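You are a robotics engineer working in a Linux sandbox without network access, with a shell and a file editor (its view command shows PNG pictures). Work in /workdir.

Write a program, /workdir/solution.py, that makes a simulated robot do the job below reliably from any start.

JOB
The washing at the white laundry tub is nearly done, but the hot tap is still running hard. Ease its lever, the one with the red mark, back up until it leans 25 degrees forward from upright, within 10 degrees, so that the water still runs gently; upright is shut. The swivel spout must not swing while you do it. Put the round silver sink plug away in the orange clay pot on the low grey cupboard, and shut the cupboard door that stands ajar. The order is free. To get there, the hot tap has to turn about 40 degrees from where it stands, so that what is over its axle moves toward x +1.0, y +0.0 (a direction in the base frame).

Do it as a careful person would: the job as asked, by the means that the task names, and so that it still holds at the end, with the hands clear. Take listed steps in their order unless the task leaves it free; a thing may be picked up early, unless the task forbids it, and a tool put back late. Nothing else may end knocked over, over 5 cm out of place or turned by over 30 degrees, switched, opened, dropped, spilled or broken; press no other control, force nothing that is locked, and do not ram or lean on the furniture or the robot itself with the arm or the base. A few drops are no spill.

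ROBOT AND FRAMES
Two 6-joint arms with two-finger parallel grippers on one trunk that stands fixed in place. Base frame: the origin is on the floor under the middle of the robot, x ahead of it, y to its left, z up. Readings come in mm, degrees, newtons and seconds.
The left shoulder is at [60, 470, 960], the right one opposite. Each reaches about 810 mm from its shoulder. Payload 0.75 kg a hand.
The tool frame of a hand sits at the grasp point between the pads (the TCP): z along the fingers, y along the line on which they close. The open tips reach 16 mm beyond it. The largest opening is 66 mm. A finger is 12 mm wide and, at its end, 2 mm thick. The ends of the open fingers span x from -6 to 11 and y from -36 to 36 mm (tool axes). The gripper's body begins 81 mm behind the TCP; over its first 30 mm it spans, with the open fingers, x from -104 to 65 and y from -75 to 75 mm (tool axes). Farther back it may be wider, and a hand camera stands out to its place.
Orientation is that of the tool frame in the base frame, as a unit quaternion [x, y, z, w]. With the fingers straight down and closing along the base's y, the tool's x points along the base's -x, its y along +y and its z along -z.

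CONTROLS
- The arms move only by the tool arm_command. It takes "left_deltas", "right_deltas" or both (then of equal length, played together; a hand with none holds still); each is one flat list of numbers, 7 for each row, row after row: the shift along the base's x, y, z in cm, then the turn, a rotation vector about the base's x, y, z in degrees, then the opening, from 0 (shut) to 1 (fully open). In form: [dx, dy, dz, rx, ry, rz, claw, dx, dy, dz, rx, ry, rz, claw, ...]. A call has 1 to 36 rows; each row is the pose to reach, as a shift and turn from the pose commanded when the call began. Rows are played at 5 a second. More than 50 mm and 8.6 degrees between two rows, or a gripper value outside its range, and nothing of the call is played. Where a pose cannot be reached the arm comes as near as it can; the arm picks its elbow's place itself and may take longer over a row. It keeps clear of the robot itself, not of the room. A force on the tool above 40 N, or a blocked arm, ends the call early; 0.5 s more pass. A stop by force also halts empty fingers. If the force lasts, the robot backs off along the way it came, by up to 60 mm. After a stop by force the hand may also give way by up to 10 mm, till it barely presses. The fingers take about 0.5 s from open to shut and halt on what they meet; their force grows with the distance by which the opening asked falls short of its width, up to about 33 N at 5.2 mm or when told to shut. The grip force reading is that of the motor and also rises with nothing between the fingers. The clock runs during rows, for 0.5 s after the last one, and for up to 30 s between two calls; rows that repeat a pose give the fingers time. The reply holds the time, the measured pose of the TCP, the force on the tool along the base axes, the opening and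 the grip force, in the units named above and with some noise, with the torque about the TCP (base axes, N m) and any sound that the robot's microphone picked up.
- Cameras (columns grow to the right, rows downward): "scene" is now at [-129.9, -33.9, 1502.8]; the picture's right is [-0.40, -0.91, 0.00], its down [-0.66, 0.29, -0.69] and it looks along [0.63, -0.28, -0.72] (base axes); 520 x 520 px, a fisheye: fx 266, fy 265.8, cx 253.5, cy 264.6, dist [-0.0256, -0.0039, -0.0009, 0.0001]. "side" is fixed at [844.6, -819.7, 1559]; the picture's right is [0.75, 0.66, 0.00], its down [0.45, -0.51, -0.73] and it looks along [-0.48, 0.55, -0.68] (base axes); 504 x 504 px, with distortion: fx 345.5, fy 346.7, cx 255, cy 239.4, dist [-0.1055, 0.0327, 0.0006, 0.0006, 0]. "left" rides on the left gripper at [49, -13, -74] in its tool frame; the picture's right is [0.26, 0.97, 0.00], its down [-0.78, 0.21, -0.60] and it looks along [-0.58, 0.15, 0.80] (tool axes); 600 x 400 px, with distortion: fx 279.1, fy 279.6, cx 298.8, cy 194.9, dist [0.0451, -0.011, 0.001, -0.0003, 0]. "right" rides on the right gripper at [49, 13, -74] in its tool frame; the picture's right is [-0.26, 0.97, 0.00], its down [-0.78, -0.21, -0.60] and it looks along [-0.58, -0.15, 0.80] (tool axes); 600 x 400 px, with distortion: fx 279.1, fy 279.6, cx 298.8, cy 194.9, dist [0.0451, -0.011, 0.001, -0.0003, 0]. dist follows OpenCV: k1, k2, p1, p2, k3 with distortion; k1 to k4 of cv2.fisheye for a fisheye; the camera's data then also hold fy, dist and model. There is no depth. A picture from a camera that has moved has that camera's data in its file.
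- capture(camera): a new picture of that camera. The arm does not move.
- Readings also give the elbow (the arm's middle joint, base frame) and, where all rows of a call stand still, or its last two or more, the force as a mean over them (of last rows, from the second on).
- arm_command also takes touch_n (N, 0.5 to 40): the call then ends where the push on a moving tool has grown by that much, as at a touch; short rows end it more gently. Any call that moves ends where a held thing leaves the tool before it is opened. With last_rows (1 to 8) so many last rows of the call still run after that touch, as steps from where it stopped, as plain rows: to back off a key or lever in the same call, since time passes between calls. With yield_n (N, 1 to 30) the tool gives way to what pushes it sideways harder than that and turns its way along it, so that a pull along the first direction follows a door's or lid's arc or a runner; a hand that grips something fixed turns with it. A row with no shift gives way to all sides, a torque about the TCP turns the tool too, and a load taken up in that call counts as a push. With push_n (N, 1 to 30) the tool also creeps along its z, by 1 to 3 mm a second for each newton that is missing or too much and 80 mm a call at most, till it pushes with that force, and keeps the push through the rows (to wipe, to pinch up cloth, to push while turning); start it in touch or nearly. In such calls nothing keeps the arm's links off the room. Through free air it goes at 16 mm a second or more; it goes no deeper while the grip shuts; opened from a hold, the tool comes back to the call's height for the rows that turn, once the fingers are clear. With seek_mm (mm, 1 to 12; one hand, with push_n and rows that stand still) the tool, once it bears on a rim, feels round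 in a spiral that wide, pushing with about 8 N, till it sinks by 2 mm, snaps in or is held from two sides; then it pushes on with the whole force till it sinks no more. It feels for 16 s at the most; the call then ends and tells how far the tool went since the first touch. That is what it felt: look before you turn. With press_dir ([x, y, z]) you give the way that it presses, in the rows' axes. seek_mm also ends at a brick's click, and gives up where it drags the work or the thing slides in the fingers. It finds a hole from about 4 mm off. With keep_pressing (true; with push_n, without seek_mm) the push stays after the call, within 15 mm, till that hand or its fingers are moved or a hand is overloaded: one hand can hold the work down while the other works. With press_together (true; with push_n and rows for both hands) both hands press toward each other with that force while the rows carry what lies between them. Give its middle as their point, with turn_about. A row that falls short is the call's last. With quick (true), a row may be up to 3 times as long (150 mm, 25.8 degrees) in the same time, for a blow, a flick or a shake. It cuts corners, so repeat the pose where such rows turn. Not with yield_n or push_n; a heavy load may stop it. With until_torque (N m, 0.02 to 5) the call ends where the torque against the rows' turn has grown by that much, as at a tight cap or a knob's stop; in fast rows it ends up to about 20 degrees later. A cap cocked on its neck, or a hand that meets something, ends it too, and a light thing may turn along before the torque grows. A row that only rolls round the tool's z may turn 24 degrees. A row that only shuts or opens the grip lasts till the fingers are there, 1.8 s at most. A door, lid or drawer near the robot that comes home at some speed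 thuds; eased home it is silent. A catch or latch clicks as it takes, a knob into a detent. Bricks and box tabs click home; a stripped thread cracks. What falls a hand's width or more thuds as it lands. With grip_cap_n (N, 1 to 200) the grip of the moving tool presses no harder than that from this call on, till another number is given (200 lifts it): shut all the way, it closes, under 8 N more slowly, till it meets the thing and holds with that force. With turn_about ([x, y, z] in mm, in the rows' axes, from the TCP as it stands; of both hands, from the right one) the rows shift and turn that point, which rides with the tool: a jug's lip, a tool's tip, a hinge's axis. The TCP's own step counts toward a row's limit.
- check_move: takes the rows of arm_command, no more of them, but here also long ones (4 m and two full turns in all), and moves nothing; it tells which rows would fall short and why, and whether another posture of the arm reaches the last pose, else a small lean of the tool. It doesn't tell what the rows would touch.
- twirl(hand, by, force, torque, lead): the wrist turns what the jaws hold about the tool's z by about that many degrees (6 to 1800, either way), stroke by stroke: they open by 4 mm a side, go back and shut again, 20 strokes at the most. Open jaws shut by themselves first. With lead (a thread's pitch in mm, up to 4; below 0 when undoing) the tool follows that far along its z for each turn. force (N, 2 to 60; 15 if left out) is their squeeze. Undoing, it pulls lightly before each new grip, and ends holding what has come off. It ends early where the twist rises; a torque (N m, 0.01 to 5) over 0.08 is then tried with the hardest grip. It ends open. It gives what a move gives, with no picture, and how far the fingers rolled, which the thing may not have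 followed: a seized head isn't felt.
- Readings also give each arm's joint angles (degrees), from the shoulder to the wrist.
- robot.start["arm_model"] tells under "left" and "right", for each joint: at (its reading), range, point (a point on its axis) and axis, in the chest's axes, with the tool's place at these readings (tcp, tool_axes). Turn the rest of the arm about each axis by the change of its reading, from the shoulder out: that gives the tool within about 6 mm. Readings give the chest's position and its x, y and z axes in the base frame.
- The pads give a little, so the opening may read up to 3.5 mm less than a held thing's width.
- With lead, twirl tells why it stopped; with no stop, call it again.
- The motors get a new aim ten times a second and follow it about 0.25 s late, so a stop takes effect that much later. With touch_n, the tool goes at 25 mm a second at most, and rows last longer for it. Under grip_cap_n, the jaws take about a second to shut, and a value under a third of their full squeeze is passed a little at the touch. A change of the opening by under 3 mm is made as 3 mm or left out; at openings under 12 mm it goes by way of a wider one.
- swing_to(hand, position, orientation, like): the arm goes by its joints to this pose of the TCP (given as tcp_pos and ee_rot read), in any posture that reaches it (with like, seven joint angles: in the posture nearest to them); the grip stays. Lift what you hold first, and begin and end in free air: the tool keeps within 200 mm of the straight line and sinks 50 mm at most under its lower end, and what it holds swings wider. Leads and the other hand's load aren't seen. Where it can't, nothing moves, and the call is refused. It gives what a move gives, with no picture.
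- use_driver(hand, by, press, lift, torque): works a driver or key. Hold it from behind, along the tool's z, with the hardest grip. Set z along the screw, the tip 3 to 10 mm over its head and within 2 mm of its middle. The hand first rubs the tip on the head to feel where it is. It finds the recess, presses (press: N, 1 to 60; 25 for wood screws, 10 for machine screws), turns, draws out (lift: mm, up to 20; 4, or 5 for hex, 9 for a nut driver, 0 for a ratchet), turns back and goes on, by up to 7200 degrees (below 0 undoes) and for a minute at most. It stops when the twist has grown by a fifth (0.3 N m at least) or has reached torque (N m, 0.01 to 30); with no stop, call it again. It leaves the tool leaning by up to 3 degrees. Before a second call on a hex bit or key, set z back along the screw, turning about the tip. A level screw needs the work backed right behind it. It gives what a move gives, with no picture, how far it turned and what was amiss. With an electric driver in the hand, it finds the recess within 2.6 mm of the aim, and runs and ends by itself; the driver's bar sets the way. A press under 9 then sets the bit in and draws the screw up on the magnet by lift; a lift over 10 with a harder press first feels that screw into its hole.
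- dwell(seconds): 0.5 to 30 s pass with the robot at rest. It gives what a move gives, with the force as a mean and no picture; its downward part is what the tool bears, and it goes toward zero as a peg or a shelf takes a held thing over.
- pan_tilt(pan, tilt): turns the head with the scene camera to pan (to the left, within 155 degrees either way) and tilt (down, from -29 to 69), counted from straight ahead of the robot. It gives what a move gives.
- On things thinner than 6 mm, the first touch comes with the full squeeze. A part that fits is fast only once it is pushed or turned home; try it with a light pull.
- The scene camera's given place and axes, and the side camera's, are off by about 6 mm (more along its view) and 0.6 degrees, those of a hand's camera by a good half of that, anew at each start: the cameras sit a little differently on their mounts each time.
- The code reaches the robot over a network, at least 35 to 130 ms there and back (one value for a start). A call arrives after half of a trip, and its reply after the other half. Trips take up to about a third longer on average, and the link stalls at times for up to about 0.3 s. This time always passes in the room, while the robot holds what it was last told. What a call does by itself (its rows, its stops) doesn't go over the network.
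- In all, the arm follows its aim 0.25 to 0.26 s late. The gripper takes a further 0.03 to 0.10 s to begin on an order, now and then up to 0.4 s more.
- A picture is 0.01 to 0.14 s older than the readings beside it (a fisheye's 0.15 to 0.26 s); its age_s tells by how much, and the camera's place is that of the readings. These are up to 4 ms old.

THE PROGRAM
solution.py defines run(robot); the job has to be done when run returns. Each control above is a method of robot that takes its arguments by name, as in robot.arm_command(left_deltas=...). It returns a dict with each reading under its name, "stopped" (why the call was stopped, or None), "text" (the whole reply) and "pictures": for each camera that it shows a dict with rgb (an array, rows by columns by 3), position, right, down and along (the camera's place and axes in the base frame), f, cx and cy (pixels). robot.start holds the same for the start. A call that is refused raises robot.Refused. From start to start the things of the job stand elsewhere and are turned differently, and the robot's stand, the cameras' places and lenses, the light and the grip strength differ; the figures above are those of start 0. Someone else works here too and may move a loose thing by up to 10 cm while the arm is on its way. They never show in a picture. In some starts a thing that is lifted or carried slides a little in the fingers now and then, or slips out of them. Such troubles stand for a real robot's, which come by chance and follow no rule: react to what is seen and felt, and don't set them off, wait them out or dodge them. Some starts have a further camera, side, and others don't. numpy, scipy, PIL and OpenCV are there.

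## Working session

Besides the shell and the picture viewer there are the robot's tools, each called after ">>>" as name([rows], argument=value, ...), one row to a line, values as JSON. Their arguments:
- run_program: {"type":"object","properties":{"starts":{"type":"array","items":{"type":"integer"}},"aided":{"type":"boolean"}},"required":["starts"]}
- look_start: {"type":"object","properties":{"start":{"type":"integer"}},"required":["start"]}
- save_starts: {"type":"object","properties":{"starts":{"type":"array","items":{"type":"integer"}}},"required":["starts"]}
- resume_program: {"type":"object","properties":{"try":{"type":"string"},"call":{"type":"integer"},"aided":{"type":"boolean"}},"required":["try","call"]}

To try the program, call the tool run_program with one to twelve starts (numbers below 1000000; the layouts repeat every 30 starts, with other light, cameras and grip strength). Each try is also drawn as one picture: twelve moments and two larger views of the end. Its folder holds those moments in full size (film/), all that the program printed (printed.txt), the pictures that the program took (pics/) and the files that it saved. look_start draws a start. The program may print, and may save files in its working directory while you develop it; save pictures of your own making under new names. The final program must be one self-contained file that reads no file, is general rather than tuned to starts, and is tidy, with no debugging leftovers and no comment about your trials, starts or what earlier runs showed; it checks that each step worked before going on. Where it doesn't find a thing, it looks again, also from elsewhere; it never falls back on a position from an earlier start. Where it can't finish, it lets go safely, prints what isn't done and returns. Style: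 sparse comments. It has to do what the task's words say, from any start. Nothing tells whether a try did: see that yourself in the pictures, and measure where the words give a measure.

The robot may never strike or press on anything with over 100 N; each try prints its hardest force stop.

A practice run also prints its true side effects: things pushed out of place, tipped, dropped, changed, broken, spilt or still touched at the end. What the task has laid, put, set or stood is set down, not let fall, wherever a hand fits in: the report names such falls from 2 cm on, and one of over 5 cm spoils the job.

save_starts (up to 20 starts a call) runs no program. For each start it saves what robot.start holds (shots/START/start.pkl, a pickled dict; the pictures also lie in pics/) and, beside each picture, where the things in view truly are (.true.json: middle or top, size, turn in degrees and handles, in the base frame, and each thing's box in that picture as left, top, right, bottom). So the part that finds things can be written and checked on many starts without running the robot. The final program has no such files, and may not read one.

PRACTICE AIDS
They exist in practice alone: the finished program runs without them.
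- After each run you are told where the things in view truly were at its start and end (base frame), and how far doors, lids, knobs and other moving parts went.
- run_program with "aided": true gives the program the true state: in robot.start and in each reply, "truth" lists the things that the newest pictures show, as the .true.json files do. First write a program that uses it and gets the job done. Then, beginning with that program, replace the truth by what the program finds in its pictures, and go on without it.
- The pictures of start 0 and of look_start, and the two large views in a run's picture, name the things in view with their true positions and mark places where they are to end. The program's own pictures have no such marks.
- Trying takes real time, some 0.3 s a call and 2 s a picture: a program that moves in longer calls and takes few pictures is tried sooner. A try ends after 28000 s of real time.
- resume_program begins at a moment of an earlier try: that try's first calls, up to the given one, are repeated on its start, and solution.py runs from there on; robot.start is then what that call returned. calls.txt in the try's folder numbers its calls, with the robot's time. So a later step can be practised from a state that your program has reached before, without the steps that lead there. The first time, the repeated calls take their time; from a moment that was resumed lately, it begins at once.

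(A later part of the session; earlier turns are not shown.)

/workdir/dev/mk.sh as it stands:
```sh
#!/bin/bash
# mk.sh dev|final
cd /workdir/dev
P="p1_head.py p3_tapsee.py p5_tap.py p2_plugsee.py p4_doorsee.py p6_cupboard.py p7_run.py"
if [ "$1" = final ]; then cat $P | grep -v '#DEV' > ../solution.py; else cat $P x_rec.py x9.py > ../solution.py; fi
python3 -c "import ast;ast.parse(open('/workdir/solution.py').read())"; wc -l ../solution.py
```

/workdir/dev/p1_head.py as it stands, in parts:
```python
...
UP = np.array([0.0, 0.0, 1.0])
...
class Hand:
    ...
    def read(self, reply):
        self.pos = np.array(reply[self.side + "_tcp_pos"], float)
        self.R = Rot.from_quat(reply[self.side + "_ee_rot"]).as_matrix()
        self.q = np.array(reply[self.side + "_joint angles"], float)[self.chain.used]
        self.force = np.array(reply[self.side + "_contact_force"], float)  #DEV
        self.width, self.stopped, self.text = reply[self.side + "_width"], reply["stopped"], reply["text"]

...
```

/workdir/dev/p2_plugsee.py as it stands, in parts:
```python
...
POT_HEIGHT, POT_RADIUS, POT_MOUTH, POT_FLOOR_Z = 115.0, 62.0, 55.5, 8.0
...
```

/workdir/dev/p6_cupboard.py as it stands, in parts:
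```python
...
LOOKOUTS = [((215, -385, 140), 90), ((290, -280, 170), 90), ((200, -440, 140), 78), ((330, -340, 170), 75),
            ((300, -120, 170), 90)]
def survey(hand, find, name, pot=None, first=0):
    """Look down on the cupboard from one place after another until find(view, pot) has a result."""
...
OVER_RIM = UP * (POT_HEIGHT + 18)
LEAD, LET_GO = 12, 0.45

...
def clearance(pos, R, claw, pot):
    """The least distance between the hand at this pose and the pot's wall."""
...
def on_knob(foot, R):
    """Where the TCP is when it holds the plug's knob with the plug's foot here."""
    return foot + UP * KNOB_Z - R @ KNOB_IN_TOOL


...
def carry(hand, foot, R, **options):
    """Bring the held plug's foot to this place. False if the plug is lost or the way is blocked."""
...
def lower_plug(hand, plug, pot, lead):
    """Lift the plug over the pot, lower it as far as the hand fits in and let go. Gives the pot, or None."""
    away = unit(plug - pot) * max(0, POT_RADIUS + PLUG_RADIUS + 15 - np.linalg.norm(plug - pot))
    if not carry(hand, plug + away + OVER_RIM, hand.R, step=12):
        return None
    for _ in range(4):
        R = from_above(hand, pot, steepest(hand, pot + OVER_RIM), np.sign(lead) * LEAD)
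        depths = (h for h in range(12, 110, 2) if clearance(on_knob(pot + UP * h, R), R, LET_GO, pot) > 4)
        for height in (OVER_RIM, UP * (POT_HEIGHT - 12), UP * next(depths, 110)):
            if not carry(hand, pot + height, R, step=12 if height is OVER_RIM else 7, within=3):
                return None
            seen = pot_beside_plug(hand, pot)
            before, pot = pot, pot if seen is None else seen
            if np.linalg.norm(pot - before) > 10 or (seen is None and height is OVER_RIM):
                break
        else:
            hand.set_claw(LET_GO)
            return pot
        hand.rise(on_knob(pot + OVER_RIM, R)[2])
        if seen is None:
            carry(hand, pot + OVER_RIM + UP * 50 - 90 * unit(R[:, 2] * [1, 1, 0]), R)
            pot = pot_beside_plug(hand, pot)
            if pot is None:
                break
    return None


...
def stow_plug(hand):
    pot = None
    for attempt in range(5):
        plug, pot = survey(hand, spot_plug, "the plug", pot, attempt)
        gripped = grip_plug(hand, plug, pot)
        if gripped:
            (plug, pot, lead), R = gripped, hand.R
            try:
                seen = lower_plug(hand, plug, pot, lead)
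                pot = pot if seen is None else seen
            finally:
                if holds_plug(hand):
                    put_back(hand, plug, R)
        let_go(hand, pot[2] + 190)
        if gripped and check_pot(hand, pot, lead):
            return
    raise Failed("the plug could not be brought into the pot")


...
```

```bash
cd /workdir/dev; python3 - <<'E'
s=open('p6_cupboard.py').read()
s=s.replace("LEAD, LET_GO = 12, 0.45","LEAD, LET_GO = 12, 0.42")
old='''        depths = (h for h in range(12, 110, 2) if clearance(on_knob(pot + UP * h, R), R, LET_GO, pot) > 4)
        for height in (OVER_RIM, UP * (POT_HEIGHT - 12), UP * next(depths, 110)):
            if not carry(hand, pot + height, R, step=12 if height is OVER_RIM else 7, within=3):
                return None
'''
new='''        depths = (h for h in range(12, 110, 2) if clearance(on_knob(pot + UP * h, R), R, LET_GO, pot) > 7)
        stages = ((OVER_RIM, 12, 3), (UP * (POT_HEIGHT - 12), 7, 3), (UP * next(depths, 110), 7, 4.5))
        for height, step, within in stages:
            if not carry(hand, pot + height, R, step=step, within=within):
                return None
'''
assert old in s
s=s.replace(old,new)
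old='''    for attempt in range(5):
        plug, pot = survey(hand, spot_plug, "the plug", pot, attempt)
'''
new='''    for attempt in range(7):
        plug, pot = survey(hand, spot_plug, "the plug", pot, attempt % len(LOOKOUTS))
'''
assert old in s
s=s.replace(old,new)
open('p6_cupboard.py','w').write(s)
E
cat p1_head.py; cat sum.sh; ./mk.sh dev
```

```text
"""Ease the hot tap back, shut the cupboard door, and put the sink plug into the clay pot.

The arms' pose readings are off by a few degrees, so every target is measured by the camera of the
hand that is to touch it, again and again as the hand comes nearer. Units are mm, degrees and newtons.
"""
import cv2
import numpy as np
from scipy.optimize import least_squares
from scipy.spatial.transform import Rotation as Rot

UP = np.array([0.0, 0.0, 1.0])


class Failed(Exception):
    """A step cannot be finished."""


# ---------------------------------------------------------------- geometry

def unit(v):
    v = np.asarray(v, float)
    return v / np.linalg.norm(v, axis=-1, keepdims=True)


def turn(rotvec):
    return Rot.from_rotvec(rotvec, degrees=True).as_matrix()


def turn_between(start, end):
    return Rot.from_matrix(end @ start.T).as_rotvec(degrees=True)


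def heading(v):
    return np.degrees(np.arctan2(v[1], v[0]))


def toward(yaw, rise=0.0):
    a, e = np.radians(yaw), np.radians(rise)
    return np.stack(np.broadcast_arrays(np.cos(a) * np.cos(e), np.sin(a) * np.cos(e), np.sin(e)), -1)


def aim(yaw, dip, roll=0.0):
    """Tool axes for fingers that head along yaw and point down by dip; roll 0 has the camera below."""
    level = np.array([[0, 0, 1.0], [0, 1, 0], [-1, 0, 0]])
    return Rot.from_euler("ZYX", [yaw, dip, roll], degrees=True).as_matrix() @ level


def sample(image, uv, outside=0.0):
    flat = np.ascontiguousarray(uv, np.float32).reshape(-1, 2)
    rows = -(-len(flat) // 1024)
    grid = np.resize(flat, (rows, 1024, 2))
    out = cv2.remap(image, grid, None, cv2.INTER_LINEAR, borderValue=(outside,) * 4)
    return out.reshape((-1,) + image.shape[2:])[:len(flat)].reshape(uv.shape[:-1] + image.shape[2:])


def blur(image, sigma):
    return cv2.GaussianBlur(np.asarray(image, np.float32), (0, 0), sigma)


def climb(score, centre, spread, first=2000, rounds=10):
    """Maximise a score that takes many guesses at once: a wide random scan, then ever narrower ones."""
    rng = np.random.default_rng(0)
    spread = np.asarray(spread, float)
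    guesses = centre + spread * rng.uniform(-1, 1, (first, len(spread)))
    values = np.concatenate([score(part) for part in np.array_split(guesses, first // 400 + 1)])
    for k in range(rounds):
        keep = np.argsort(-values)[:max(2, 12 - 2 * k)]
        guesses, values = guesses[keep], values[keep]
        near = guesses[rng.integers(len(keep), size=300)]
        near = near + spread * 0.2 * 0.72**k * rng.normal(size=near.shape)
        guesses, values = np.vstack([guesses, near]), np.r_[values, score(near)]
    return guesses[values.argmax()], values.max()


class View:
    """A picture with its camera."""

    def __init__(self, picture):
        self.rgb = np.asarray(picture["rgb"], np.float32)
        self.pos = np.array(picture["position"], float)
        self.R = Rot.from_matrix(np.array([picture[k] for k in ("right", "down", "along")], float).T).as_matrix()
        self.focal = np.array([picture["f"], picture.get("fy", picture["f"])], float)
        self.centre = np.array([picture["cx"], picture["cy"]], float)
        self.dist = np.array(picture.get("dist", np.zeros(5)), float)
        self.fisheye = picture.get("model") == "fisheye"
        self.clear = np.ones(self.rgb.shape[:2], np.float32)

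    def hide(self, points):
        """Mark what lies behind the hull of these points as hidden."""
        hidden = cv2.fillConvexPoly(np.zeros_like(self.clear), cv2.convexHull(self.project(points).astype(np.int32)), 1)
        self.clear *= 1 - cv2.dilate(hidden, np.ones((9, 9)))

    def project(self, points):
        x, y, z = np.moveaxis((np.asarray(points) - self.pos) @ self.R, -1, 0)
        d = self.dist
        if self.fisheye:
            r = np.hypot(x, y) + 1e-9
            t = np.arctan2(r, z)
            scale = t * np.polyval(np.r_[d[3::-1], 1], t * t) / r
            return np.stack([x * scale, y * scale], -1) * self.focal + self.centre
        x, y = x / np.maximum(z, 1), y / np.maximum(z, 1)
        r2 = np.minimum(x * x + y * y, 3.0)
        scale = 1 + r2 * (d[0] + r2 * (d[1] + r2 * d[4])) + 2 * d[2] * y + 2 * d[3] * x
        return np.stack([x * scale + d[3] * r2, y * scale + d[2] * r2], -1) * self.focal + self.centre

    def rays(self, uv):
        flat = ((np.asarray(uv, float) - self.centre) / self.focal).reshape(-1, 1, 2)
        undistort = cv2.fisheye.undistortPoints if self.fisheye else cv2.undistortPoints
        xy = undistort(flat, np.eye(3), self.dist).reshape(-1, 2)
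        return unit(np.c_[xy, np.ones(len(xy))] @ self.R.T).reshape(np.shape(uv)[:-1] + (3,))


# ---------------------------------------------------------------- the arms

class Chain:
    """Kinematics of one arm, from the model that the robot gives."""

    def __init__(self, start, side):
        m = start["arm_model"][side]
        chest, axes = np.array(start["chest position"], float), np.array(start["chest axes"], float).T
        self.used = [i for i, a in enumerate(m["axis"]) if np.linalg.norm(a) > 0.5]
        self.zero = np.array(m["at"], float)[self.used]
        self.limits = np.array(m["range"], float)[self.used]
        self.points = np.array(m["point"], float)[self.used] @ axes.T + chest
        self.axes = unit(np.array(m["axis"], float)[self.used] @ axes.T)
        self.tcp = axes @ m["tcp"] + chest
        self.tool = Rot.from_matrix(axes @ np.array(m["tool_axes"], float).T).as_matrix()
        self.shoulder = self.points[1]
        self.span = np.linalg.norm(self.points[2] - self.shoulder) + np.linalg.norm(self.points[4] - self.points[2])
        self.hand_length = np.linalg.norm(self.tcp - self.points[4])

    def forward(self, q):
        R, t, points, axes = np.eye(3), np.zeros(3), [], []
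        for step, point, axis in zip(turn(self.axes * (q - self.zero)[:, None]), self.points, self.axes):
            points.append(R @ point + t)
            axes.append(R @ axis)
            t = t + R @ (point - step @ point)
            R = R @ step
        pos = R @ self.tcp + t
        jacobian = np.radians(np.vstack([np.cross(axes, pos - np.array(points)).T, 200 * np.array(axes).T]))
        return pos, R @ self.tool, jacobian

    def inverse(self, pos, R, q):
        """The joint angles near q that give a tool pose, or None."""
        for _ in range(60):
            p, M, J = self.forward(q)
            miss = np.r_[pos - p, 200 * np.radians(turn_between(M, R))]
            if np.linalg.norm(miss) < 0.05:
                return q
            step = np.linalg.solve(J.T @ J + 0.005 * np.eye(6), J.T @ miss)
            q = np.clip(q + step * min(1, 15 / np.abs(step).max()), *self.limits.T)
        return None

    def spare_reach(self, pos, R):
        return self.span - np.linalg.norm(pos - self.hand_length * R[:, 2] - self.shoulder)


# A finger's tip in tool axes, from the pad's middle line outward, and how its edges run back from there.
TIP_Z, TIP_X, TIP_THICK = 16.0, (-1.45, 8.5), 2.0
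INNER_EDGE, OUTER_EDGE = np.array([-0.35, 0.094, -1]), np.array([0.206, 0.41, -1])


def finger_corners(width, back):
    """Corners of both fingers' cross-sections at these distances behind the tips."""
    back = np.asarray(back, float)[:, None]
    xs = TIP_X[0] + INNER_EDGE[0] * back, TIP_X[1] + OUTER_EDGE[0] * back + np.clip(back - 55, 0, 5)
    ys = width / 2 + INNER_EDGE[1] * back, width / 2 + TIP_THICK + OUTER_EDGE[1] * np.minimum(back, 65)
    one = np.vstack([np.hstack([x, y, TIP_Z - back]) for x in xs for y in ys])
    return one, one * [1, -1, 1]


class Hand:
    """One arm. Each joint stays put until its command has crossed a band of friction; moves allow for that."""

    BAND = np.array([0.15, 1.05, 0.35, 0.15, 0.25, 0.15])
    SAG = np.array([0, -1.6, -0.3, 0, 0, 0])

    def __init__(self, robot, side):
        self.robot, self.side = robot, side
        self.chain = Chain(robot.start, side)
        self.claw, self.slack = 1.0, np.zeros(6)
        self.lens_error = np.zeros(3)
        self.read(robot.start)
        camera = View(robot.start["pictures"][side])
        self.lens = self.R.T @ (camera.pos - self.pos)
        self.home = self.pos, self.R

    def read(self, reply):
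        self.pos = np.array(reply[self.side + "_tcp_pos"], float)
        self.R = Rot.from_quat(reply[self.side + "_ee_rot"]).as_matrix()
        self.q = np.array(reply[self.side + "_joint angles"], float)[self.chain.used]
        self.force = np.array(reply[self.side + "_contact_force"], float)  #DEV
        self.width, self.stopped, self.text = reply[self.side + "_width"], reply["stopped"], reply["text"]

    def posture(self, pos, R, wrist=1):
        """Joint angles for a pose, elbow up, with the wrist bent down (1) or up (-1); None if out of reach."""
        waist = heading(pos - self.chain.hand_length * R[:, 2] - self.chain.shoulder) * np.sign(self.chain.axes[0, 2])
        for roll in (0, -150, 150):
            q = self.chain.inverse(pos, R, np.array([waist, 20, 80, 0, 50 * wrist, roll], float))
            if q is not None and q[2] > 15 and abs(q[3]) < 150 and q[4] * wrist > 0:
                return q
        return None

    def plan(self, pos, R, step):
        shift, spin = pos - self.pos, turn_between(self.R, R)
        p, M, _ = self.chain.forward(self.q)
        count = int(max(np.linalg.norm(shift) / step, np.linalg.norm(spin) / 6)) + 1
        path = [self.q]
        for k in np.arange(1, count + 1) / count:
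            q = self.chain.inverse(p + k * shift, turn(k * spin) @ M, path[-1])
            if q is None or np.abs(q - path[-1]).max() > 30:
                return None
            path.append(q)
        return path[1:]

    def play(self, path, **options):
        slack, last, rows = self.slack, self.q, []
        p0, R0, _ = self.chain.forward(self.q + self.SAG + slack)
        for q in path:
            slack, last = np.clip(slack + 20 * (q - last), -self.BAND, self.BAND), q
            p, R, _ = self.chain.forward(q + self.SAG + slack)
            rows += [*(p - p0) / 10, *turn_between(R0, R), self.claw]
        self.read(self.robot.arm_command(**{self.side + "_deltas": [float(v) for v in rows]}, **options))
        self.slack = np.zeros(6) if self.stopped else np.clip(slack + 0.5 * (last - self.q), -self.BAND, self.BAND)

    def move(self, pos, R=None, step=18.0, within=5.0, **options):
        """Go in a straight line, `step` a row, and correct what is left. False if the move was stopped."""
        R = self.R if R is None else R
        for _ in range(5):
            path = self.plan(np.asarray(pos, float), R, step)
            if path is None:
                raise Failed(f"the {self.side} hand cannot reach {np.round(pos).tolist()}")
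            self.play(path[:34] + [path[:34][-1]], **options)
            if self.stopped:
                return False
            if np.linalg.norm(pos - self.pos) < within and np.linalg.norm(turn_between(self.R, R)) < within / 2:
                break
            step = min(step, 10.0)
        return True

    def swing(self, pos, R, wrist=1):
        """Go through free air by the joints, into the posture with this bend of the wrist."""
        q = self.posture(np.asarray(pos, float), R, wrist)
        if q is None:
            raise Failed(f"the {self.side} hand cannot reach {np.round(pos).tolist()}")
        like = np.zeros(7)
        like[self.chain.used] = q
        for _ in range(2):
            self.read(self.robot.swing_to(hand=self.side, position=[float(v) for v in pos],
                                          orientation=Rot.from_matrix(R).as_quat().tolist(), like=like.tolist()))
            self.slack = np.clip(q - self.q - self.SAG, -self.BAND, self.BAND)
            if not self.stopped:
                return
        raise Failed(f"the {self.side} arm's way is blocked")

    def rise(self, z):
        """Go straight up to at least this height, drawing in as far as the arm's reach asks for."""
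        goal = np.r_[self.pos[:2], max(z, self.pos[2])]
        while self.chain.spare_reach(goal, self.R) < min(8, self.chain.spare_reach(self.pos, self.R)):
            goal[:2] -= 2 * unit(goal[:2] - self.chain.shoulder[:2])
        for _ in range(3):
            if self.pos[2] < z - 8:
                self.move(goal, step=15, within=8)

    def set_claw(self, claw, **options):
        self.claw = claw
        self.play([self.q] * 3, **options)

    def look(self):
        """A picture from the hand, its camera's place corrected and its own fingers masked."""
        view = View(self.robot.capture(camera=self.side)["pictures"][self.side])
        view.pos = view.pos + self.R @ self.lens_error
        for corners in finger_corners(self.width, [0, 30, 55, 60, 68]):
            view.hide(self.pos + corners @ self.R.T)
        return view

    def calibrate(self):
        """Find where the camera truly sits on the hand, from the outline of the dark open fingers."""
        view = self.look()
        run = np.linspace(0.12, 0.88, 12)[:, None]
        low, high = (np.array([x, self.width / 2, TIP_Z]) for x in TIP_X)
        out = high + [0, TIP_THICK, 0]
        edges = np.array([low + 35 * INNER_EDGE * (1 - run), low + (high - low) * run, out + 35 * OUTER_EDGE * run])
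        edges = self.pos + np.vstack([edges, edges * [1, -1, 1]]) @ self.R.T
        uv = view.project(edges)
        normal = unit(uv[:, -1:] - uv[:, :1])[..., ::-1] * [1, -1] * np.repeat([1, -1], 3)[:, None, None]
        shade = np.log(blur(view.rgb.max(2), 1.0) + 40)

        def score(errors):
            at = view.project(edges - (errors @ self.R.T)[:, None, None])
            rise = sum(sample(shade, at + k * normal) - sample(shade, at - k * normal) for k in (1.0, 3.0))
            return np.tanh(rise).mean((1, 2))

        error, fit = climb(score, np.zeros(3), [9, 9, 11], first=6000, rounds=12)
        if fit > 0.4:
            self.lens_error = self.lens_error + error


for d in /workdir/runs/$1_*; do echo ${d##*/} $(cat $d/printed.txt | tail -3) plugrips=$(grep -c gripped $d/notes.txt) choice=$(grep -c 'grip choice' $d/notes.txt) levergrips=$(grep -cE ' grip [0-9]' $d/notes.txt) pushes=$(grep -c 'near strip' $d/notes.txt) checks=$(grep ' check ' $d/notes.txt | sed -E 's/.*\] ([0-9.]{3,4})[0-9]* (True|False).*/\1/' | tr '\n' ' ') $(grep -c 'left the tool' $d/notes.txt); done
1009 ../solution.py
```

```bash
cd /workdir/dev; cat p2_plugsee.py; ls /workdir; ls /workdir/*/ | head -60
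```

```text
# ---------------------------------------------------------------- seeing the pot and the plug

POT_HEIGHT, POT_RADIUS, POT_MOUTH, POT_FLOOR_Z = 115.0, 62.0, 55.5, 8.0
POT_LEVELS = np.array([0, 20, 40, 60, 80, 92, 115.0])
POT_OUTSIDE = np.array([39.5, 43.5, 47.5, 51.5, 55.5, 61, POT_RADIUS])
PLUG_RADIUS, PLUG_RIM_Z, KNOB_Z = 34.0, 4.0, 23.0
CIRCLE = toward(np.arange(0, 360, 5.0))


def off_outline(view, rays, foot, levels, radii):
    """How far rays pass outside a round upright thing that stands at foot (or at each of many)."""
    foot = np.asarray(foot)[..., None, None, :]
    reach = (foot[..., 2] + levels - view.pos[2]) / np.minimum(rays[:, 2:], -0.05)
    x, y = (view.pos[k] + rays[:, k, None] * reach - foot[..., k] for k in (0, 1))
    return ((np.hypot(x, y) - radii) * np.abs(rays[:, 2:]) ** 0.5).min(-1)


def clay_colour(view):
    r, g, b = np.moveaxis(blur(view.rgb, 0.8), -1, 0)
    return ((r - g) / (r + g + 20) > 0.125) & (g > 0.95 * b)


def clay_patches(view):
    """Pixels of the free outline, the middle and the area of each clay-coloured patch, largest first."""
    clay = cv2.morphologyEx((clay_colour(view) * view.clear).astype(np.uint8), cv2.MORPH_OPEN, np.ones((3, 3)))
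    inner = cv2.erode(view.clear, np.ones((5, 5)), borderValue=0)
    contours = sorted(cv2.findContours(clay, cv2.RETR_EXTERNAL, cv2.CHAIN_APPROX_NONE)[0], key=cv2.contourArea)
    for contour in contours[:-5:-1]:
        uv = contour[:, 0]
        free = uv[inner[uv[:, 1], uv[:, 0]] > 0]
        if cv2.contourArea(contour) > 300 and len(free) > 50:
            yield free + 0.5 * unit(free - uv.mean(0)), uv.mean(0), cv2.contourArea(contour)


def find_pot(view):
    """The middle of the pot's foot, from its outline and its size; None if no patch has its shape."""
    for outline, middle, area in clay_patches(view):
        rays = view.rays(outline[::len(outline) // 200 + 1])

        def misses(foot):
            return off_outline(view, rays, foot, POT_LEVELS, POT_OUTSIDE)

        foot = view.pos + view.rays(middle) * view.focal[0] * 118 / area**0.5 - UP * POT_HEIGHT / 2
        foot = least_squares(misses, foot, loss="soft_l1", f_scale=2.0).x
        foot = least_squares(misses, foot, loss="cauchy", f_scale=1.0).x
        distance = np.linalg.norm(foot - view.pos)
        fitting = np.mean(np.abs(misses(foot)) < 1.5 + distance / 250)
        seen = area / (view.focal[0] * 118 / distance) ** 2
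        if fitting > 0.6 and seen > 0.6 and distance < 900:
            return foot
    return None


def follow_pot(view, foot):
    """The pot near this place and on its level, from whatever part of its outline shows; or None."""
    outlines = [outline for outline, _, _ in clay_patches(view)]
    if not outlines:
        return None
    outline = np.vstack(outlines)
    every = len(outline) // 150 + 1
    rays = view.rays(outline[::every])

    def score(shifts):
        miss = off_outline(view, rays, foot + shifts, POT_LEVELS, POT_OUTSIDE)
        return (np.exp(-(miss / 2.5) ** 2) - (miss > 6)).sum(-1)

    shift, fit = climb(score, np.zeros(3), [130, 130, 6], first=4000)
    arc = fit * every * np.linalg.norm(foot + shift + UP * POT_HEIGHT - view.pos) / view.focal[0]
    wall = view.project(foot + shift + UP * POT_LEVELS[:, None, None] + CIRCLE * (POT_OUTSIDE[:, None, None] - 6))
    clear = sample(view.clear, wall)
    filled = np.sum(sample(np.float32(clay_colour(view)), wall) * clear) / (clear.sum() + 1)
    view.dbg = (round(shift[2]), round(arc), round(filled, 2))  #DEV
    return foot + shift * [1, 1, 0] if arc > 70 and filled > 0.6 and abs(shift[2]) < 25 else None


def plug_in_pot(view, foot):
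    """Whether a view down into the pot shows the plug: the part of it that does not mirror the clay."""
    mouth = np.zeros_like(view.clear)
    cv2.fillConvexPoly(mouth, view.project(foot + UP * POT_HEIGHT + CIRCLE * (POT_MOUTH - 8)).astype(np.int32), 1)
    other = (mouth * view.clear * ~clay_colour(view)).astype(np.uint8)
    area = cv2.morphologyEx(other, cv2.MORPH_OPEN, np.ones((7, 7))).sum()
    share = area * (np.linalg.norm(foot + UP * POT_FLOOR_Z - view.pos) / view.focal[0]) ** 2 / (np.pi * PLUG_RADIUS**2)
    view.dbg = share  #DEV
    return 0.15 < share < 1.6


def plug_candidates(view, near, radius):
    """Places on near's level where a bright disc of about the plug's size shows, the likeliest first."""
    cell = 2.0
    steps = np.arange(-radius, radius + 1, cell)
    grid = near + np.stack(np.broadcast_arrays(steps[None], steps[:, None], PLUG_RIM_Z), -1)
    uv = view.project(grid)
    steep = unit(grid - view.pos)[..., 2] < -0.55
    shade = np.log(blur(sample(view.rgb, uv).min(2), 0.8) + 30)
    gx, gy = (cv2.Sobel(shade, cv2.CV_32F, *d) / 8 for d in ((1, 0), (0, 1)))
    weight = steep * cv2.erode(sample(view.clear, uv), np.ones((3, 3))) / np.hypot(np.hypot(gx, gy), 0.02)
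    y, x = np.mgrid[-22:23, -22:23] * cell
    r = np.hypot(x, y) + 1e-6
    votes = 0
    for size in (0.88, 0.94, 1.0, 1.06, 1.12):
        ring = np.exp(-0.5 * ((r - size * PLUG_RADIUS) / 1.5) ** 2)
        ring /= -ring.sum() * r
        votes = np.maximum(votes, cv2.filter2D(gx * weight, -1, ring * x) + cv2.filter2D(gy * weight, -1, ring * y))
    peaks = np.argwhere((votes == cv2.dilate(votes, np.ones((15, 15)))) & (votes > 0.5))
    view.votes = sorted([votes[tuple(p)] for p in peaks])[::-1]  #DEV
    return [grid[tuple(p)] - UP * PLUG_RIM_Z for p in sorted(peaks, key=lambda p: -votes[tuple(p)])[:4]]


def fit_plug(view, foot):
    """Fit the rim of a plug that lies near foot: its foot, and the share of the rim that was found."""
    shade = blur(view.rgb.min(2), 0.8)
    for window in (7.0, 4.0, 4.0):
        radii = PLUG_RADIUS + np.linspace(-window, window, 41)
        uv = view.project(foot + UP * PLUG_RIM_Z + CIRCLE[:, None] * radii[:, None])
        fall = -np.gradient(sample(shade, uv), radii, axis=1)
        distance = np.linalg.norm(foot - view.pos)
        pixel = distance / view.focal[0]
        usable = (sample(view.clear, uv).min(1) > 0.99) & (fall.max(1) * pixel > 2.5)
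        if usable.sum() < 20:
            return foot, 0.0
        rays = view.rays(uv[np.arange(len(uv)), fall.argmax(1)][usable])

        def misses(at):
            off = off_outline(view, rays, at, np.array([PLUG_RIM_Z]), PLUG_RADIUS)
            return off * distance / np.linalg.norm(at - view.pos)

        foot = least_squares(misses, foot, loss="cauchy", f_scale=0.7).x
    return foot, np.sum(np.abs(misses(foot)) < 0.6 + 0.4 * pixel) / len(CIRCLE)


def find_plug(view, near, radius):
    """The middle of the plug's foot, if it lies within about this radius of near and on its level; or None."""
    for guess in plug_candidates(view, near, radius):
        foot, share = fit_plug(view, guess)
        face = view.project(foot + UP * PLUG_RIM_Z + CIRCLE * np.array([18, 23, 28])[:, None, None])
        dark, bright = np.percentile(sample(view.rgb.max(2), face), [20, 80])
        level = abs(foot[2] - near[2]) < 0.17 * np.linalg.norm(foot - view.pos)
        if share > 0.45 and dark > 0.55 * bright and level:
            return foot
    return None


def spot_plug(view, pot):
    """The plug anywhere round the pot. From afar, the pot tells the level better than the plug's size does."""
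    foot = find_plug(view, pot, 380)
    return None if foot is None else view.pos + (foot - view.pos) * (pot - view.pos)[2] / (foot - view.pos)[2]


dev
pics
runs
shots
solution.py
start0
/workdir/dev/:
base.py
caps.py
d1.py
d2.py
d3.py
d4.py
d5.py
ds.py
e1.py
e2.py
e3.py
e5.py
f1.py
final_v1.py
g1.py
g2.py
g3.py
g4.py
g5.py
g6.py
id1.py
id1b.py
k1.py
k2.py
k3.py
kin.py
lg.py
m1.png
m2.png
m3.png
mk.sh
mont.py
o1.txt
o2.txt
ov1.py
p1_head.py
p2_old.py
p2_plugsee.py
p3_tapsee.py
p4_doorsee.py
p5_tap.py
p6_cupboard.py
p7_run.py
sum.sh
summ.py
t1.py
t2.py
t3.py
t4.py
t5.py
t6.py
t7.pkl
t7.py
t8.py
t9.py
taps.sh
tapset.pkl
x1.py
x2.py
```

>>> run_program(starts=[119,109,101,103,113])

```text
start 119: the program ran to its end; ended at 158 s after 106 calls; force stops 0; side effects: none; picture: runs/023_start119/film.png
truly, at the start (base frame, mm): hot tap middle [815.0, -367.0, 919.0], turned to 65.0 degrees (shut 0.0, open 85.0); plug middle [569.0, 256.0, 813.0], turned 42.0 degrees; clay pot middle [570.0, 84.0, 858.0], turned 180.0 degrees; right low cupboard door middle [391.0, 96.0, 441.0], turned to 25.0 degrees (shut 0.0, open 108.0); tap spout middle [756.0, -430.0, 1130.0], turned to 0.0 degrees (shut 0.0, open 60.0)
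truly, at the end (base frame, mm): hot tap middle [825.0, -367.0, 929.0], turned to 24.6 degrees (shut 0.0, open 85.0); plug middle [570.0, 84.0, 821.0], turned 42.0 degrees; clay pot middle [570.0, 84.0, 858.0], turned 179.0 degrees; right low cupboard door middle [476.0, 111.0, 441.0], turned to -0.0 degrees (shut 0.0, open 108.0); tap spout middle [756.0, -430.0, 1130.0], turned to 0.0 degrees (shut 0.0, open 60.0); sponge middle [570.0, -26.0, 816.0]
truly, parts that move: hot tap turns from 0 (shut) to 85 (open) degrees: 65 at the start, 24.6 to 65 on the way, 24.6 at the end; right low cupboard door turns from 0 (shut) to 108 (open) degrees: 25 at the start, -0 to 25 on the way, -0 at the end; tap spout turns from 0 (shut) to 60 (open) degrees: 0 at the start, 0 to 0 on the way, 0 at the end; cold tap turns from 0 (shut) to 85 (open) degrees: 0 at the start, 0 to 0 on the way, 0 at the end

start 109: the program ran to its end; ended at 148 s after 98 calls; force stops 0; side effects: none; picture: runs/023_start109/film.png
truly, at the start (base frame, mm): hot tap middle [815.0, -366.0, 919.0], turned to 65.0 degrees (shut 0.0, open 85.0); plug middle [571.0, 270.0, 813.0], turned 97.0 degrees; clay pot middle [547.0, 110.0, 858.0], turned -180.0 degrees; right low cupboard door middle [391.0, 96.0, 441.0], turned to 25.0 degrees (shut 0.0, open 108.0); tap spout middle [756.0, -430.0, 1130.0], turned to 0.0 degrees (shut 0.0, open 60.0); sponge middle [547.0, 0.0, 816.0]
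truly, at the end (base frame, mm): hot tap middle [826.0, -366.0, 929.0], turned to 23.7 degrees (shut 0.0, open 85.0); plug middle [547.0, 110.0, 821.0], turned 83.0 degrees; clay pot middle [547.0, 110.0, 858.0], turned 180.0 degrees; right low cupboard door middle [476.0, 111.0, 441.0], turned to 0.0 degrees (shut 0.0, open 108.0); tap spout middle [756.0, -430.0, 1130.0], turned to 0.0 degrees (shut 0.0, open 60.0); sponge middle [547.0, 0.0, 816.0]
truly, parts that move: hot tap turns from 0 (shut) to 85 (open) degrees: 65 at the start, 23.7 to 65 on the way, 23.7 at the end; right low cupboard door turns from 0 (shut) to 108 (open) degrees: 25 at the start, 0 to 25 on the way, 0 at the end; tap spout turns from 0 (shut) to 60 (open) degrees: 0 at the start, 0 to 0 on the way, 0 at the end; cold tap turns from 0 (shut) to 85 (open) degrees: 0 at the start, 0 to 0 on the way, 0 at the end

start 101: the program ran to its end; ended at 141 s after 93 calls; force stops 0; side effects: none; picture: runs/023_start101/film.png
truly, at the start (base frame, mm): hot tap middle [815.0, -367.0, 919.0], turned to 65.0 degrees (shut 0.0, open 85.0); plug middle [520.0, 193.0, 813.0], turned 167.0 degrees; clay pot middle [570.0, 74.0, 858.0], turned 180.0 degrees; right low cupboard door middle [391.0, 96.0, 441.0], turned to 25.0 degrees (shut 0.0, open 108.0); tap spout middle [756.0, -430.0, 1130.0], turned to 0.0 degrees (shut 0.0, open 60.0)
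truly, at the end (base frame, mm): hot tap middle [826.0, -367.0, 929.0], turned to 22.7 degrees (shut 0.0, open 85.0); plug middle [570.0, 74.0, 821.0], turned 154.0 degrees; clay pot middle [570.0, 74.0, 858.0], turned 180.0 degrees; right low cupboard door middle [476.0, 111.0, 441.0], turned to -0.0 degrees (shut 0.0, open 108.0); tap spout middle [756.0, -430.0, 1130.0], turned to 0.0 degrees (shut 0.0, open 60.0); sponge middle [570.0, -36.0, 816.0]
truly, parts that move: hot tap turns from 0 (shut) to 85 (open) degrees: 65 at the start, 22.7 to 65.1 on the way, 22.7 at the end; right low cupboard door turns from 0 (shut) to 108 (open) degrees: 25 at the start, -0 to 25 on the way, -0 at the end; tap spout turns from 0 (shut) to 60 (open) degrees: 0 at the start, 0 to 0 on the way, 0 at the end; cold tap turns from 0 (shut) to 85 (open) degrees: 0 at the start, 0 to 0 on the way, 0 at the end; left low cupboard door turns from 0 (shut) to 108 (open) degrees: 0 at the start, 0 to 0 on the way, 0 at the end

start 103: the program ran to its end; ended at 108 s after 71 calls; force stops 0; side effects: none; picture: runs/023_start103/film.png
truly, at the start (base frame, mm): hot tap middle [815.0, -417.0, 919.0], turned to 65.0 degrees (shut 0.0, open 85.0); plug middle [525.0, 200.0, 813.0], turned 47.0 degrees; clay pot middle [531.0, 60.0, 858.0], turned 180.0 degrees; right low cupboard door middle [391.0, 46.0, 441.0], turned to 25.0 degrees (shut 0.0, open 108.0); tap spout middle [756.0, -480.0, 1130.0], turned to 0.0 degrees (shut 0.0, open 60.0); sponge middle [531.0, -50.0, 816.0]
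truly, at the end (base frame, mm): hot tap middle [826.0, -417.0, 929.0], turned to 23.3 degrees (shut 0.0, open 85.0); plug middle [531.0, 60.0, 821.0], turned 35.0 degrees; clay pot middle [531.0, 60.0, 858.0], turned 180.0 degrees; right low cupboard door middle [476.0, 61.0, 441.0], turned to -0.0 degrees (shut 0.0, open 108.0); tap spout middle [756.0, -480.0, 1130.0], turned to 0.0 degrees (shut 0.0, open 60.0); sponge middle [531.0, -50.0, 816.0]
truly, parts that move: hot tap turns from 0 (shut) to 85 (open) degrees: 65 at the start, 23.3 to 65 on the way, 23.3 at the end; right low cupboard door turns from 0 (shut) to 108 (open) degrees: 25 at the start, -0 to 25 on the way, -0 at the end; tap spout turns from 0 (shut) to 60 (open) degrees: 0 at the start, 0 to 0 on the way, 0 at the end; cold tap turns from 0 (shut) to 85 (open) degrees: 0 at the start, 0 to 0 on the way, 0 at the end

start 113: the program ran to its end; ended at 105 s after 72 calls; force stops 0; side effects: none; picture: runs/023_start113/film.png
truly, at the start (base frame, mm): hot tap middle [815.0, -467.0, 919.0], turned to 65.0 degrees (shut 0.0, open 85.0); plug middle [570.0, 135.0, 813.0], turned 178.0 degrees; clay pot middle [546.0, 10.0, 858.0], turned 180.0 degrees; right low cupboard door middle [391.0, -4.0, 441.0], turned to 25.0 degrees (shut 0.0, open 108.0); tap spout middle [756.0, -530.0, 1130.0], turned to 0.0 degrees (shut 0.0, open 60.0); sponge middle [546.0, -100.0, 816.0]
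truly, at the end (base frame, mm): hot tap middle [825.0, -467.0, 929.0], turned to 24.5 degrees (shut 0.0, open 85.0); plug middle [546.0, 10.0, 821.0], turned 166.0 degrees; clay pot middle [546.0, 10.0, 858.0], turned 180.0 degrees; right low cupboard door middle [476.0, 11.0, 441.0], turned to 0.0 degrees (shut 0.0, open 108.0); tap spout middle [756.0, -530.0, 1130.0], turned to 0.0 degrees (shut 0.0, open 60.0); sponge middle [546.0, -100.0, 816.0]
truly, parts that move: hot tap turns from 0 (shut) to 85 (open) degrees: 65 at the start, 24.5 to 65 on the way, 24.5 at the end; right low cupboard door turns from 0 (shut) to 108 (open) degrees: 25 at the start, 0 to 25 on the way, 0 at the end; tap spout turns from 0 (shut) to 60 (open) degrees: 0 at the start, 0 to 0 on the way, 0 at the end; cold tap turns from 0 (shut) to 85 (open) degrees: 0 at the start, 0 to 0 on the way, 0 at the end; left low cupboard door turns from 0 (shut) to 108 (open) degrees: 0 at the start, 0 to 0 on the way, 0 at the end
```

```bash
cd /workdir/dev; bash sum.sh 023; for s in 119 109 101; do echo == $s; cut -c1-210 /workdir/runs/023_start$s/notes.txt | grep -vE "approach (110|50|18) " | tail -42; done
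```

```text
023_start101 plugrips=2 choice=2 levergrips=1 pushes=1 checks=0.0 0.0 0.75 1
023_start103 plugrips=1 choice=1 levergrips=1 pushes=1 checks=0.74 0
023_start109 plugrips=2 choice=2 levergrips=1 pushes=1 checks=0.0 0.0 0.76 1
023_start113 plugrips=1 choice=1 levergrips=1 pushes=1 checks=0.69 0
023_start119 plugrips=2 choice=4 levergrips=1 pushes=1 checks=0.0 0.0 0.72 1
== 119
14 turn 58.9 [2.8 0.6 2.2] 13.4 [-17.3 -2.7 -6.4] [ 15.3 60.4 63.2 34.7 -55.4 -29.6]  |
15 turn 49.1 [3.5 0.9 1.4] 13.3 [-11.8 -0.4 -7.2] [ 15.1 59.6 61.7 36.5 -51.9 -31.6]  |
16 turn 39.0 [3.9 1.3 0.5] 12.9 [-11.3 -1.4 -6.6] [ 15.1 57.9 60.1 41.4 -45.7 -36.7]  |
17 turn 29.3 [ 4.2 2.3 -0.6] 12.9 [-9.5 0.3 -7.5] [ 15. 56.1 57.1 52.6 -36.9 -48.2]  |
18 turn 25.0 [ 4.3 3. -1.4] 12.9 [-6.8 0.7 -7.5] [ 15. 55.8 54.6 61.2 -33.2 -56.9]  |
22 see_tap [(0.57, '[ 830.3 -377.7 896.1]', '[-0.4 1.8 -3.4]', '[23.9 0.7]')] |
28 front (([[496.4, -3.5, 819.1], [522.5, 295.4, 819.1]]), ([ 1. , -0.1, 0. ])) 19.4832 |
28 strip (([[432.3, 15. , 819.1], [331.1, 265.4, 819.1]]), ([0.9, 0.4, 0. ])) 17.55 |
28 survey the door that stands ajar [589.9 78.7 819.1] {'hinge': ([ 480.9, -105.5, 819.1]), 'yaw': -2.3696112607178286, 'sense': 1, 'angle': 24.36961126071783} |
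31 near strip (([[442.1, -70.9, 819.1], [353.2, 173.5, 819.1]]), ([0.9, 0.3, 0. ])) [-23. -14.] |
35 push 19.5 [367.5 169.9 795. ] [ 46.5 26.1 108.8 -8.1 36.4 -146.2] [-10.7 8.7 4.7] None False |
36 push 14.6 [389.3 175.1 794. ] [ 45.1 26.3 109.7 -14.3 31.1 -139.7] [ 1.6 -4.1 6. ] None False |
37 push 9.7 [413.3 179.1 792.4] [ 43.8 27.5 109.1 -21.8 27.6 -131.9] [-9.4 8.6 5.8] None False |
38 push 4.9 [437.3 180.3 792. ] [ 42.8 29. 108.3 -32.5 24.2 -121.2] [-10.6 9.4 6.5] None True |
43 front (([[501.2, -15.5, 819.4], [522.1, 283.8, 819.4]]), ([ 1. , -0.1, 0. ])) 19.499958 |
43 strip (([[476. , -3.7, 819.4], [492.7, 235.7, 819.4]]), ([ 1. , -0.1, 0. ])) 15.599619 |
43 survey the door [590. 78.6 819.4] {'hinge': ([ 463.8, -112.4, 819.1]), 'yaw': -2.3696112607178286, 'sense': 1, 'angle': 0.7501750774384056} |
46 survey the plug [589.8 78.7 819.5] [601.8 254.3 819.5] |
46 grip choice (33.0, 12, 58) |
48 grip choice (33.0, 12, 70) |
56 approach 0 [569.7 252.7 797.1] None 29 [567.2 256.5 842.2] [ 24.8 34.9 83.4 -7.8 42.8 -159.8] [ 2.8 -0.5 6.8] |
58 approach 0 [569. 250.6 797.5] None 27 [565.3 253.5 824.2] [ 25.1 36.6 84.2 -8.3 40.4 -158.8] [2.3 0.3 5.7] |
61 gripped 19.2 |
62 carry [569. 250.6 930.5] [-2.1 -0. -2.2] 0.0 [ 25.6 27. 73.6 -6.6 60.8 -161.1] [-0.4 0.1 -1.2] stopped in row 13 (left hand): the held thing left the tool; the commanded pose is now the measured one |
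67 check [575.3 84. 797.5] 0.0 False |
69 check [578.2 88. 797.5] 0.0 False |
71 survey the plug None [595. 256. 797.5] |
71 grip choice (33.0, 12, 64) |
76 grip choice (28.4, -40, 58) |
84 approach 0 [556.8 241.9 791.7] None 66 [555. 247.3 835. ] [ 15.9 34.3 90.3 38.4 39. 105.5] [ 3.7 -0.3 6.1] |
86 approach 0 [556.1 240. 792.1] None 65 [554. 247.5 819.3] [ 16. 35.9 90.8 40.2 37.3 103.2] [ 4.2 -0.2 5.8] |
88 gripped 19.5 |
90 carry [556.1 240. 925.1] [ 0.1 -0.1 0.1] 19.5 [ 16.2 24.8 81.7 28.9 54.9 119.4] [ 4.5 -1.6 -7. ] None |
91 carry [554.9 93.4 925.1] [-0.8 0.1 2.4] 19.5 [ 35.6 41.2 50. 5.3 66.9 164.9] [-23.6 16.7 -5.7] None |
92 pot [572.9 83.9 792.1] (4, 158, 0.99) |
93 carry [572.9 83.9 925.1] [ 1. -0.2 0.4] 19.5 [ 34.9 44.7 45. 6.6 65.3 164.8] [-24.2 15.5 -3.8] None |
94 pot [572.9 83.9 792.1] (3, 226, 0.99) |
97 carry [572.9 83.9 895.1] [ 1.4 0.6 -2.3] 19.5 [ 34.8 45.1 50.6 7.3 59.2 163.7] [-2.1 0.6 -8.2] None |
98 pot [570.3 82. 792.1] (3, 172, 0.99) |
99 carry [570.3 82. 864.1] [-0.9 -0.4 4.1] 19.5 [ 35.4 44.9 55.7 7.5 53.7 163.2] [ 6.2 -3.4 4.2] None |
100 pot [568.9 81.1 792.1] (3, 139, 0.99) |
105 check [574.2 86.7 792.1] 0.7211100692369868 True |
== 109
12 grip 13.2 [ 763.6 -370.9 938.7] [ 15.1 58.8 66.5 32.3 -55.3 -26.9] [-13.3 -3.6 7.3] |
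14 turn 60.2 [3.3 2. 1.1] 13.2 [-15.9 -2.3 -7.3] [ 15.3 58. 65.5 35. -52.6 -29. ]  |
15 turn 50.4 [3.6 2.4 0.4] 12.8 [-13.7 -1.1 -6.8] [ 15.1 57.4 63.7 36.8 -49.5 -31.3]  |
16 turn 40.9 [ 3.9 2.3 -0.6] 12.8 [-11.8 0.3 -7.3] [ 15. 56.1 62. 41.3 -43.6 -36.3]  |
17 turn 30.3 [ 4.1 3. -1.9] 12.8 [-9.3 0.2 -7.2] [ 14.9 54.9 58.1 52.8 -35.3 -48.2]  |
18 turn 24.8 [ 4.2 3.3 -3.1] 13.2 [-6.6 1.2 -7.6] [ 14.6 54.4 54.9 64.5 -30. -59.3]  |
22 see_tap [(0.58, '[ 828. -376.1 899.2]', '[-0.7 1.7 -3. ]', '[23.9 0.7]')] |
28 front (([[496.7, -25.9, 804.2], [477.1, 253.4, 804.2]]), ([1. , 0.1, 0. ])) 17.2891 |
28 strip (([[444.5, 3.5, 804.2], [303.7, 279.7, 804.2]]), ([0.9, 0.5, 0. ])) 20.149921 |
28 survey the door that stands ajar [558. 128.7 804.2] {'hinge': ([485.3, -76.7, 804.2]), 'yaw': 5.265486699743811, 'sense': 1, 'angle': 21.734513300256186} |
31 near strip (([[450.4, -42.8, 804.2], [340.6, 192.8, 804.2]]), ([0.9, 0.4, 0. ])) [-15.7 -6.7] |
35 push 17.4 [351.1 188.4 780.6] [ 47.1 24.3 116.9 -13.2 28.2 -140.2] [-7.7 7.2 7.1] None False |
36 push 13.0 [374.1 196.4 779.3] [ 45.1 24.8 117.3 -20.8 24.2 -132.4] [ 1.6 -2.7 6.7] None False |
37 push 8.7 [391.5 204. 776.7] [ 43.7 25.6 118. -31.6 20.7 -120.6] [ 0. -3. 5.4] None False |
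38 push 4.3 [413.7 207.5 777.2] [ 42.5 26.9 117.3 -45.5 18.7 -107. ] [-8.3 7. 7.3] None True |
43 front (([[323.5, 17.4, 803.1], [307.8, 317. , 803.1]]), ([1. , 0.1, 0. ])) 10.966154 |
43 strip None 6 |
43 survey the door [558. 129.9 803.1] None |
45 front (([[501.6, 136.5, 791.7], [494.3, 346.4, 791.7]]), ([1., 0., 0.])) 13.118256 |
45 strip (([[478.7, 87.2, 791.7], [475.5, 267.1, 791.7]]), ([1., 0., 0.])) 11.698843 |
45 survey the door [561.9 128.6 791.7] {'hinge': ([475.4, -81.7, 804.2]), 'yaw': 5.265486699743811, 'sense': 1, 'angle': 0.025481829966270072} |
48 survey the plug [559.3 129.4 802.3] [579.7 295.6 802.3] |
48 grip choice (33.0, 12, 70) |
56 approach 0 [571. 269. 798.3] None 18 [566.5 270.9 844.2] [ 23.6 33.7 85.1 -8.7 42.4 -157.5] [ 3.6 -0.7 5.5] |
58 approach 0 [570.5 268.5 798.3] None 18 [567.3 269.2 826.3] [ 23.7 35.6 85.5 -9.2 40.1 -156.7] [ 3.1 -0.7 5.4] |
60 gripped 19.2 |
61 carry [570.5 268.5 931.3] [ -1.8 0.7 -84.4] 0.0 [ 23.7 30.9 83.3 -7.5 47.3 -158.6] [-4.7 1.7 -0.4] stopped in row 5 (left hand): the held thing left the tool; the commanded pose is now the measured one |
66 check [547.8 109.7 798.3] 0.0 False |
68 check [548.7 111.1 798.3] 0.0 False |
70 survey the plug [560.4 127.3 794.8] [578.1 293.5 794.8] |
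70 grip choice (33.0, 12, 70) |
78 approach 0 [568.9 268.6 798.1] None 19 [564.9 269.5 843.1] [ 23.8 33.6 85.6 -8.9 41.9 -157.4] [ 2.4 -0.9 6.1] |
80 approach 0 [568.7 268.1 798.4] None 18 [565.2 269.8 826.1] [ 23.8 35.2 86.4 -9.5 39.4 -156.5] [ 3.3 -2.7 6.1] |
82 gripped 18.8 |
84 carry [568.7 268.1 931.4] [-0. 0.2 -0.4] 18.8 [ 23.9 25.7 75.2 -6.8 60.2 -160.5] [ 0.4 -0.4 -9.9] None |
87 carry [550.4 113.6 931.4] [-0.5 -0.2 -1.2] 18.8 [ 37.6 41.1 48.5 -4.5 73. -165.6] [ 21.2 -15.4 2.9] None |
88 pot [547.9 111.3 798.4] (0, 186, 0.99) |
89 carry [547.9 111.3 901.4] [-0.9 1.2 -2.3] 18.8 [ 37.8 41. 54.7 -4.6 66.9 -164.8] [ 4.5 -3.9 6. ] None |
90 pot [547.7 110.5 798.4] (1, 143, 0.99) |
91 carry [547.7 110.5 862.4] [-0.8 -0.2 -0.3] 18.8 [ 37.9 42.8 58.6 -4.9 61.2 -164.2] [ 2.7 -0.4 6. ] None |
92 pot [547. 109.9 798.4] (0, 96, 0.99) |
97 check [547.7 109.9 798.4] 0.7695374049146638 True |
== 101
6 see_tap [(0.52, '[ 826.6 -368.8 917.9]', '[-1. -1.4 -4.2]', '[65.7 0.5]')] |
8 see_tap [(0.82, '[ 828.9 -352.7 926.4]', '[ 0.1 -4.6 0.2]', '[66.8 0.6]')] |
10 see_tap [(0.8, '[ 829.3 -352.1 922.2]', '[ 0.1 -6.5 -0.9]', '[61. 0.5]')] |
12 grip 13.4 [ 756.6 -345.2 938.7] [ 17.6 63.1 62.4 31.2 -62.6 -25.2] [-10.5 -2.5 6.4] |
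14 turn 61.7 [4.3 3.6 0. ] 13.4 [-19.1 -3.6 -6.5] [ 17.8 62.8 60.8 33.4 -60.5 -27.2]  |
15 turn 52.3 [ 5.9 3.2 -1.7] 13.2 [-15.5 -1.1 -6.8] [ 17.5 61.9 60. 34.4 -57.4 -29.1]  |
16 turn 41.1 [ 6.8 2.4 -4.2] 12.9 [-16.2 -2.4 -6.8] [ 17.3 60. 59.2 37.2 -51.7 -31.6]  |
17 turn 29.3 [ 7.1 0.7 -7.4] 12.9 [-12.3 -1.4 -7.6] [ 17. 57.8 57.6 44.8 -43.4 -39.5]  |
18 turn 24.8 [ 7.2 -1. -9.2] 13.2 [-12.9 -1.5 -7.7] [ 16.8 56.2 56.5 52.5 -37.8 -47. ]  |
22 see_tap [(0.54, '[ 824.8 -368.9 918.3]', '[-1.3 -2.4 -3.8]', '[21.7 0.7]')] |
28 front (([[467.6, -17.5, 787.6], [477.4, 262.3, 787.6]]), ([ 1., -0., 0.])) 18.083567 |
28 strip (([[423.1, -2. , 787.6], [287.2, 276.6, 787.6]]), ([0.9, 0.4, 0. ])) 19.94725 |
28 survey the door that stands ajar [568.7 69. 787.6] {'hinge': ([462.5, -82.9, 787.6]), 'yaw': 1.2326803577738303, 'sense': 1, 'angle': 24.76731964222617} |
31 near strip (([[446.6, -43.1, 787.6], [340.9, 183.5, 787.6]]), ([0.9, 0.4, 0. ])) [3.2 7.5] |
35 push 19.8 [353.2 192.8 763.6] [ 45.8 27.2 115.7 -10.4 28.1 -143.1] [-8.4 5.9 5. ] None False |
36 push 14.9 [374.6 201.2 762.7] [ 44. 27.5 116.5 -18.3 23.9 -135. ] [ 2.8 -3.4 5.2] None False |
37 push 9.9 [399.2 205.9 761.1] [ 42.5 28.8 116.2 -30.4 19.9 -122.2] [-5.4 4.2 5.9] None False |
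38 push 5.0 [422.4 210. 760.9] [ 41.4 30.2 115.7 -47.3 17.5 -105.1] [-6.7 4.6 6.3] None True |
43 front (([[483.7, -20.2, 791.6], [483.7, 259.8, 791.6]]), ([1., 0., 0.])) 18.198402 |
43 strip (([[459.7, -10.2, 791.6], [459.7, 249.8, 791.6]]), ([1., 0., 0.])) 16.896788 |
43 survey the door [565.7 69.8 791.6] {'hinge': ([467.3, -80.6, 787.6]), 'yaw': 1.2326803577738303, 'sense': 1, 'angle': 0.2857937615408636} |
46 survey the plug [565.9 69.7 791.2] [511.5 189.5 791.2] |
46 grip choice (33.0, 12, 64) |
54 approach 0 [520.3 192. 799.1] [572.2 74. 799.1] 39 [515.8 192.2 845. ] [ 33.6 29.4 94.6 -11.9 30.9 -157.5] [ 2.9 -2.1 5.8] |
56 approach 0 [520.6 192.5 799.1] None 39 [517.2 193.7 827.4] [ 33.4 31.4 95.2 -12.7 28.3 -156.5] [ 2.2 -2.9 4.7] |
58 gripped 19.3 |
59 carry [520.6 192.5 932.1] [ -1.1 0.1 -16.6] 0.0 [ 33.3 21.3 86.9 -7.6 47.6 -162.4] [-7.4 4.2 -3.9] stopped in row 11 (left hand): the held thing left the tool; the commanded pose is now the measured one |
64 check [568.7 71.1 799.1] 0.0 False |
66 check [568. 70.2 799.1] 0.0 False |
68 survey the plug None [514. 189.4 799.1] |
68 grip choice (33.0, 12, 64) |
76 approach 0 [524.3 191.5 798.7] None 35 [519.8 192.5 844.3] [ 33.3 30. 93.7 -11.4 31.4 -158. ] [ 1.6 -1.5 4.8] |
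78 approach 0 [524.3 192.3 799. ] None 36 [520.1 193.3 825.5] [ 33.3 32.1 94.3 -12.7 28.9 -156.8] [ 1.9 -2.5 5.8] |
80 gripped 19.0 |
81 carry [524.3 192.3 932. ] [-2.4 -0.6 0.2] 19.0 [ 33.4 20.4 85.2 -7.9 49.3 -162.4] [ 0.1 -0.8 -8.9] None |
82 carry [572.1 73.7 932. ] [-0.8 -0.2 0.3] 19.0 [ 39.8 44.2 45.3 -7. 63.7 -164.5] [-21.3 17.6 -6. ] None |
83 pot [568.7 71.8 799. ] (1, 219, 0.99) |
84 carry [568.7 71.8 902. ] [ 0.9 -0.4 -2.7] 19.0 [ 40.2 44.3 51.4 -8.1 57.2 -163. ] [-3.3 2.3 1.2] None |
85 pot [568.4 73.2 799. ] (1, 159, 0.99) |
86 carry [568.4 73.2 873. ] [0.4 0.2 1.6] 19.0 [ 40.1 44.7 55.4 -8.4 52.8 -162.2] [ 2.9 -4.1 5.1] None |
87 pot [569.2 73. 799. ] (0, 144, 0.99) |
92 check [568.5 70.3 799. ] 0.750550565462275 True |
```

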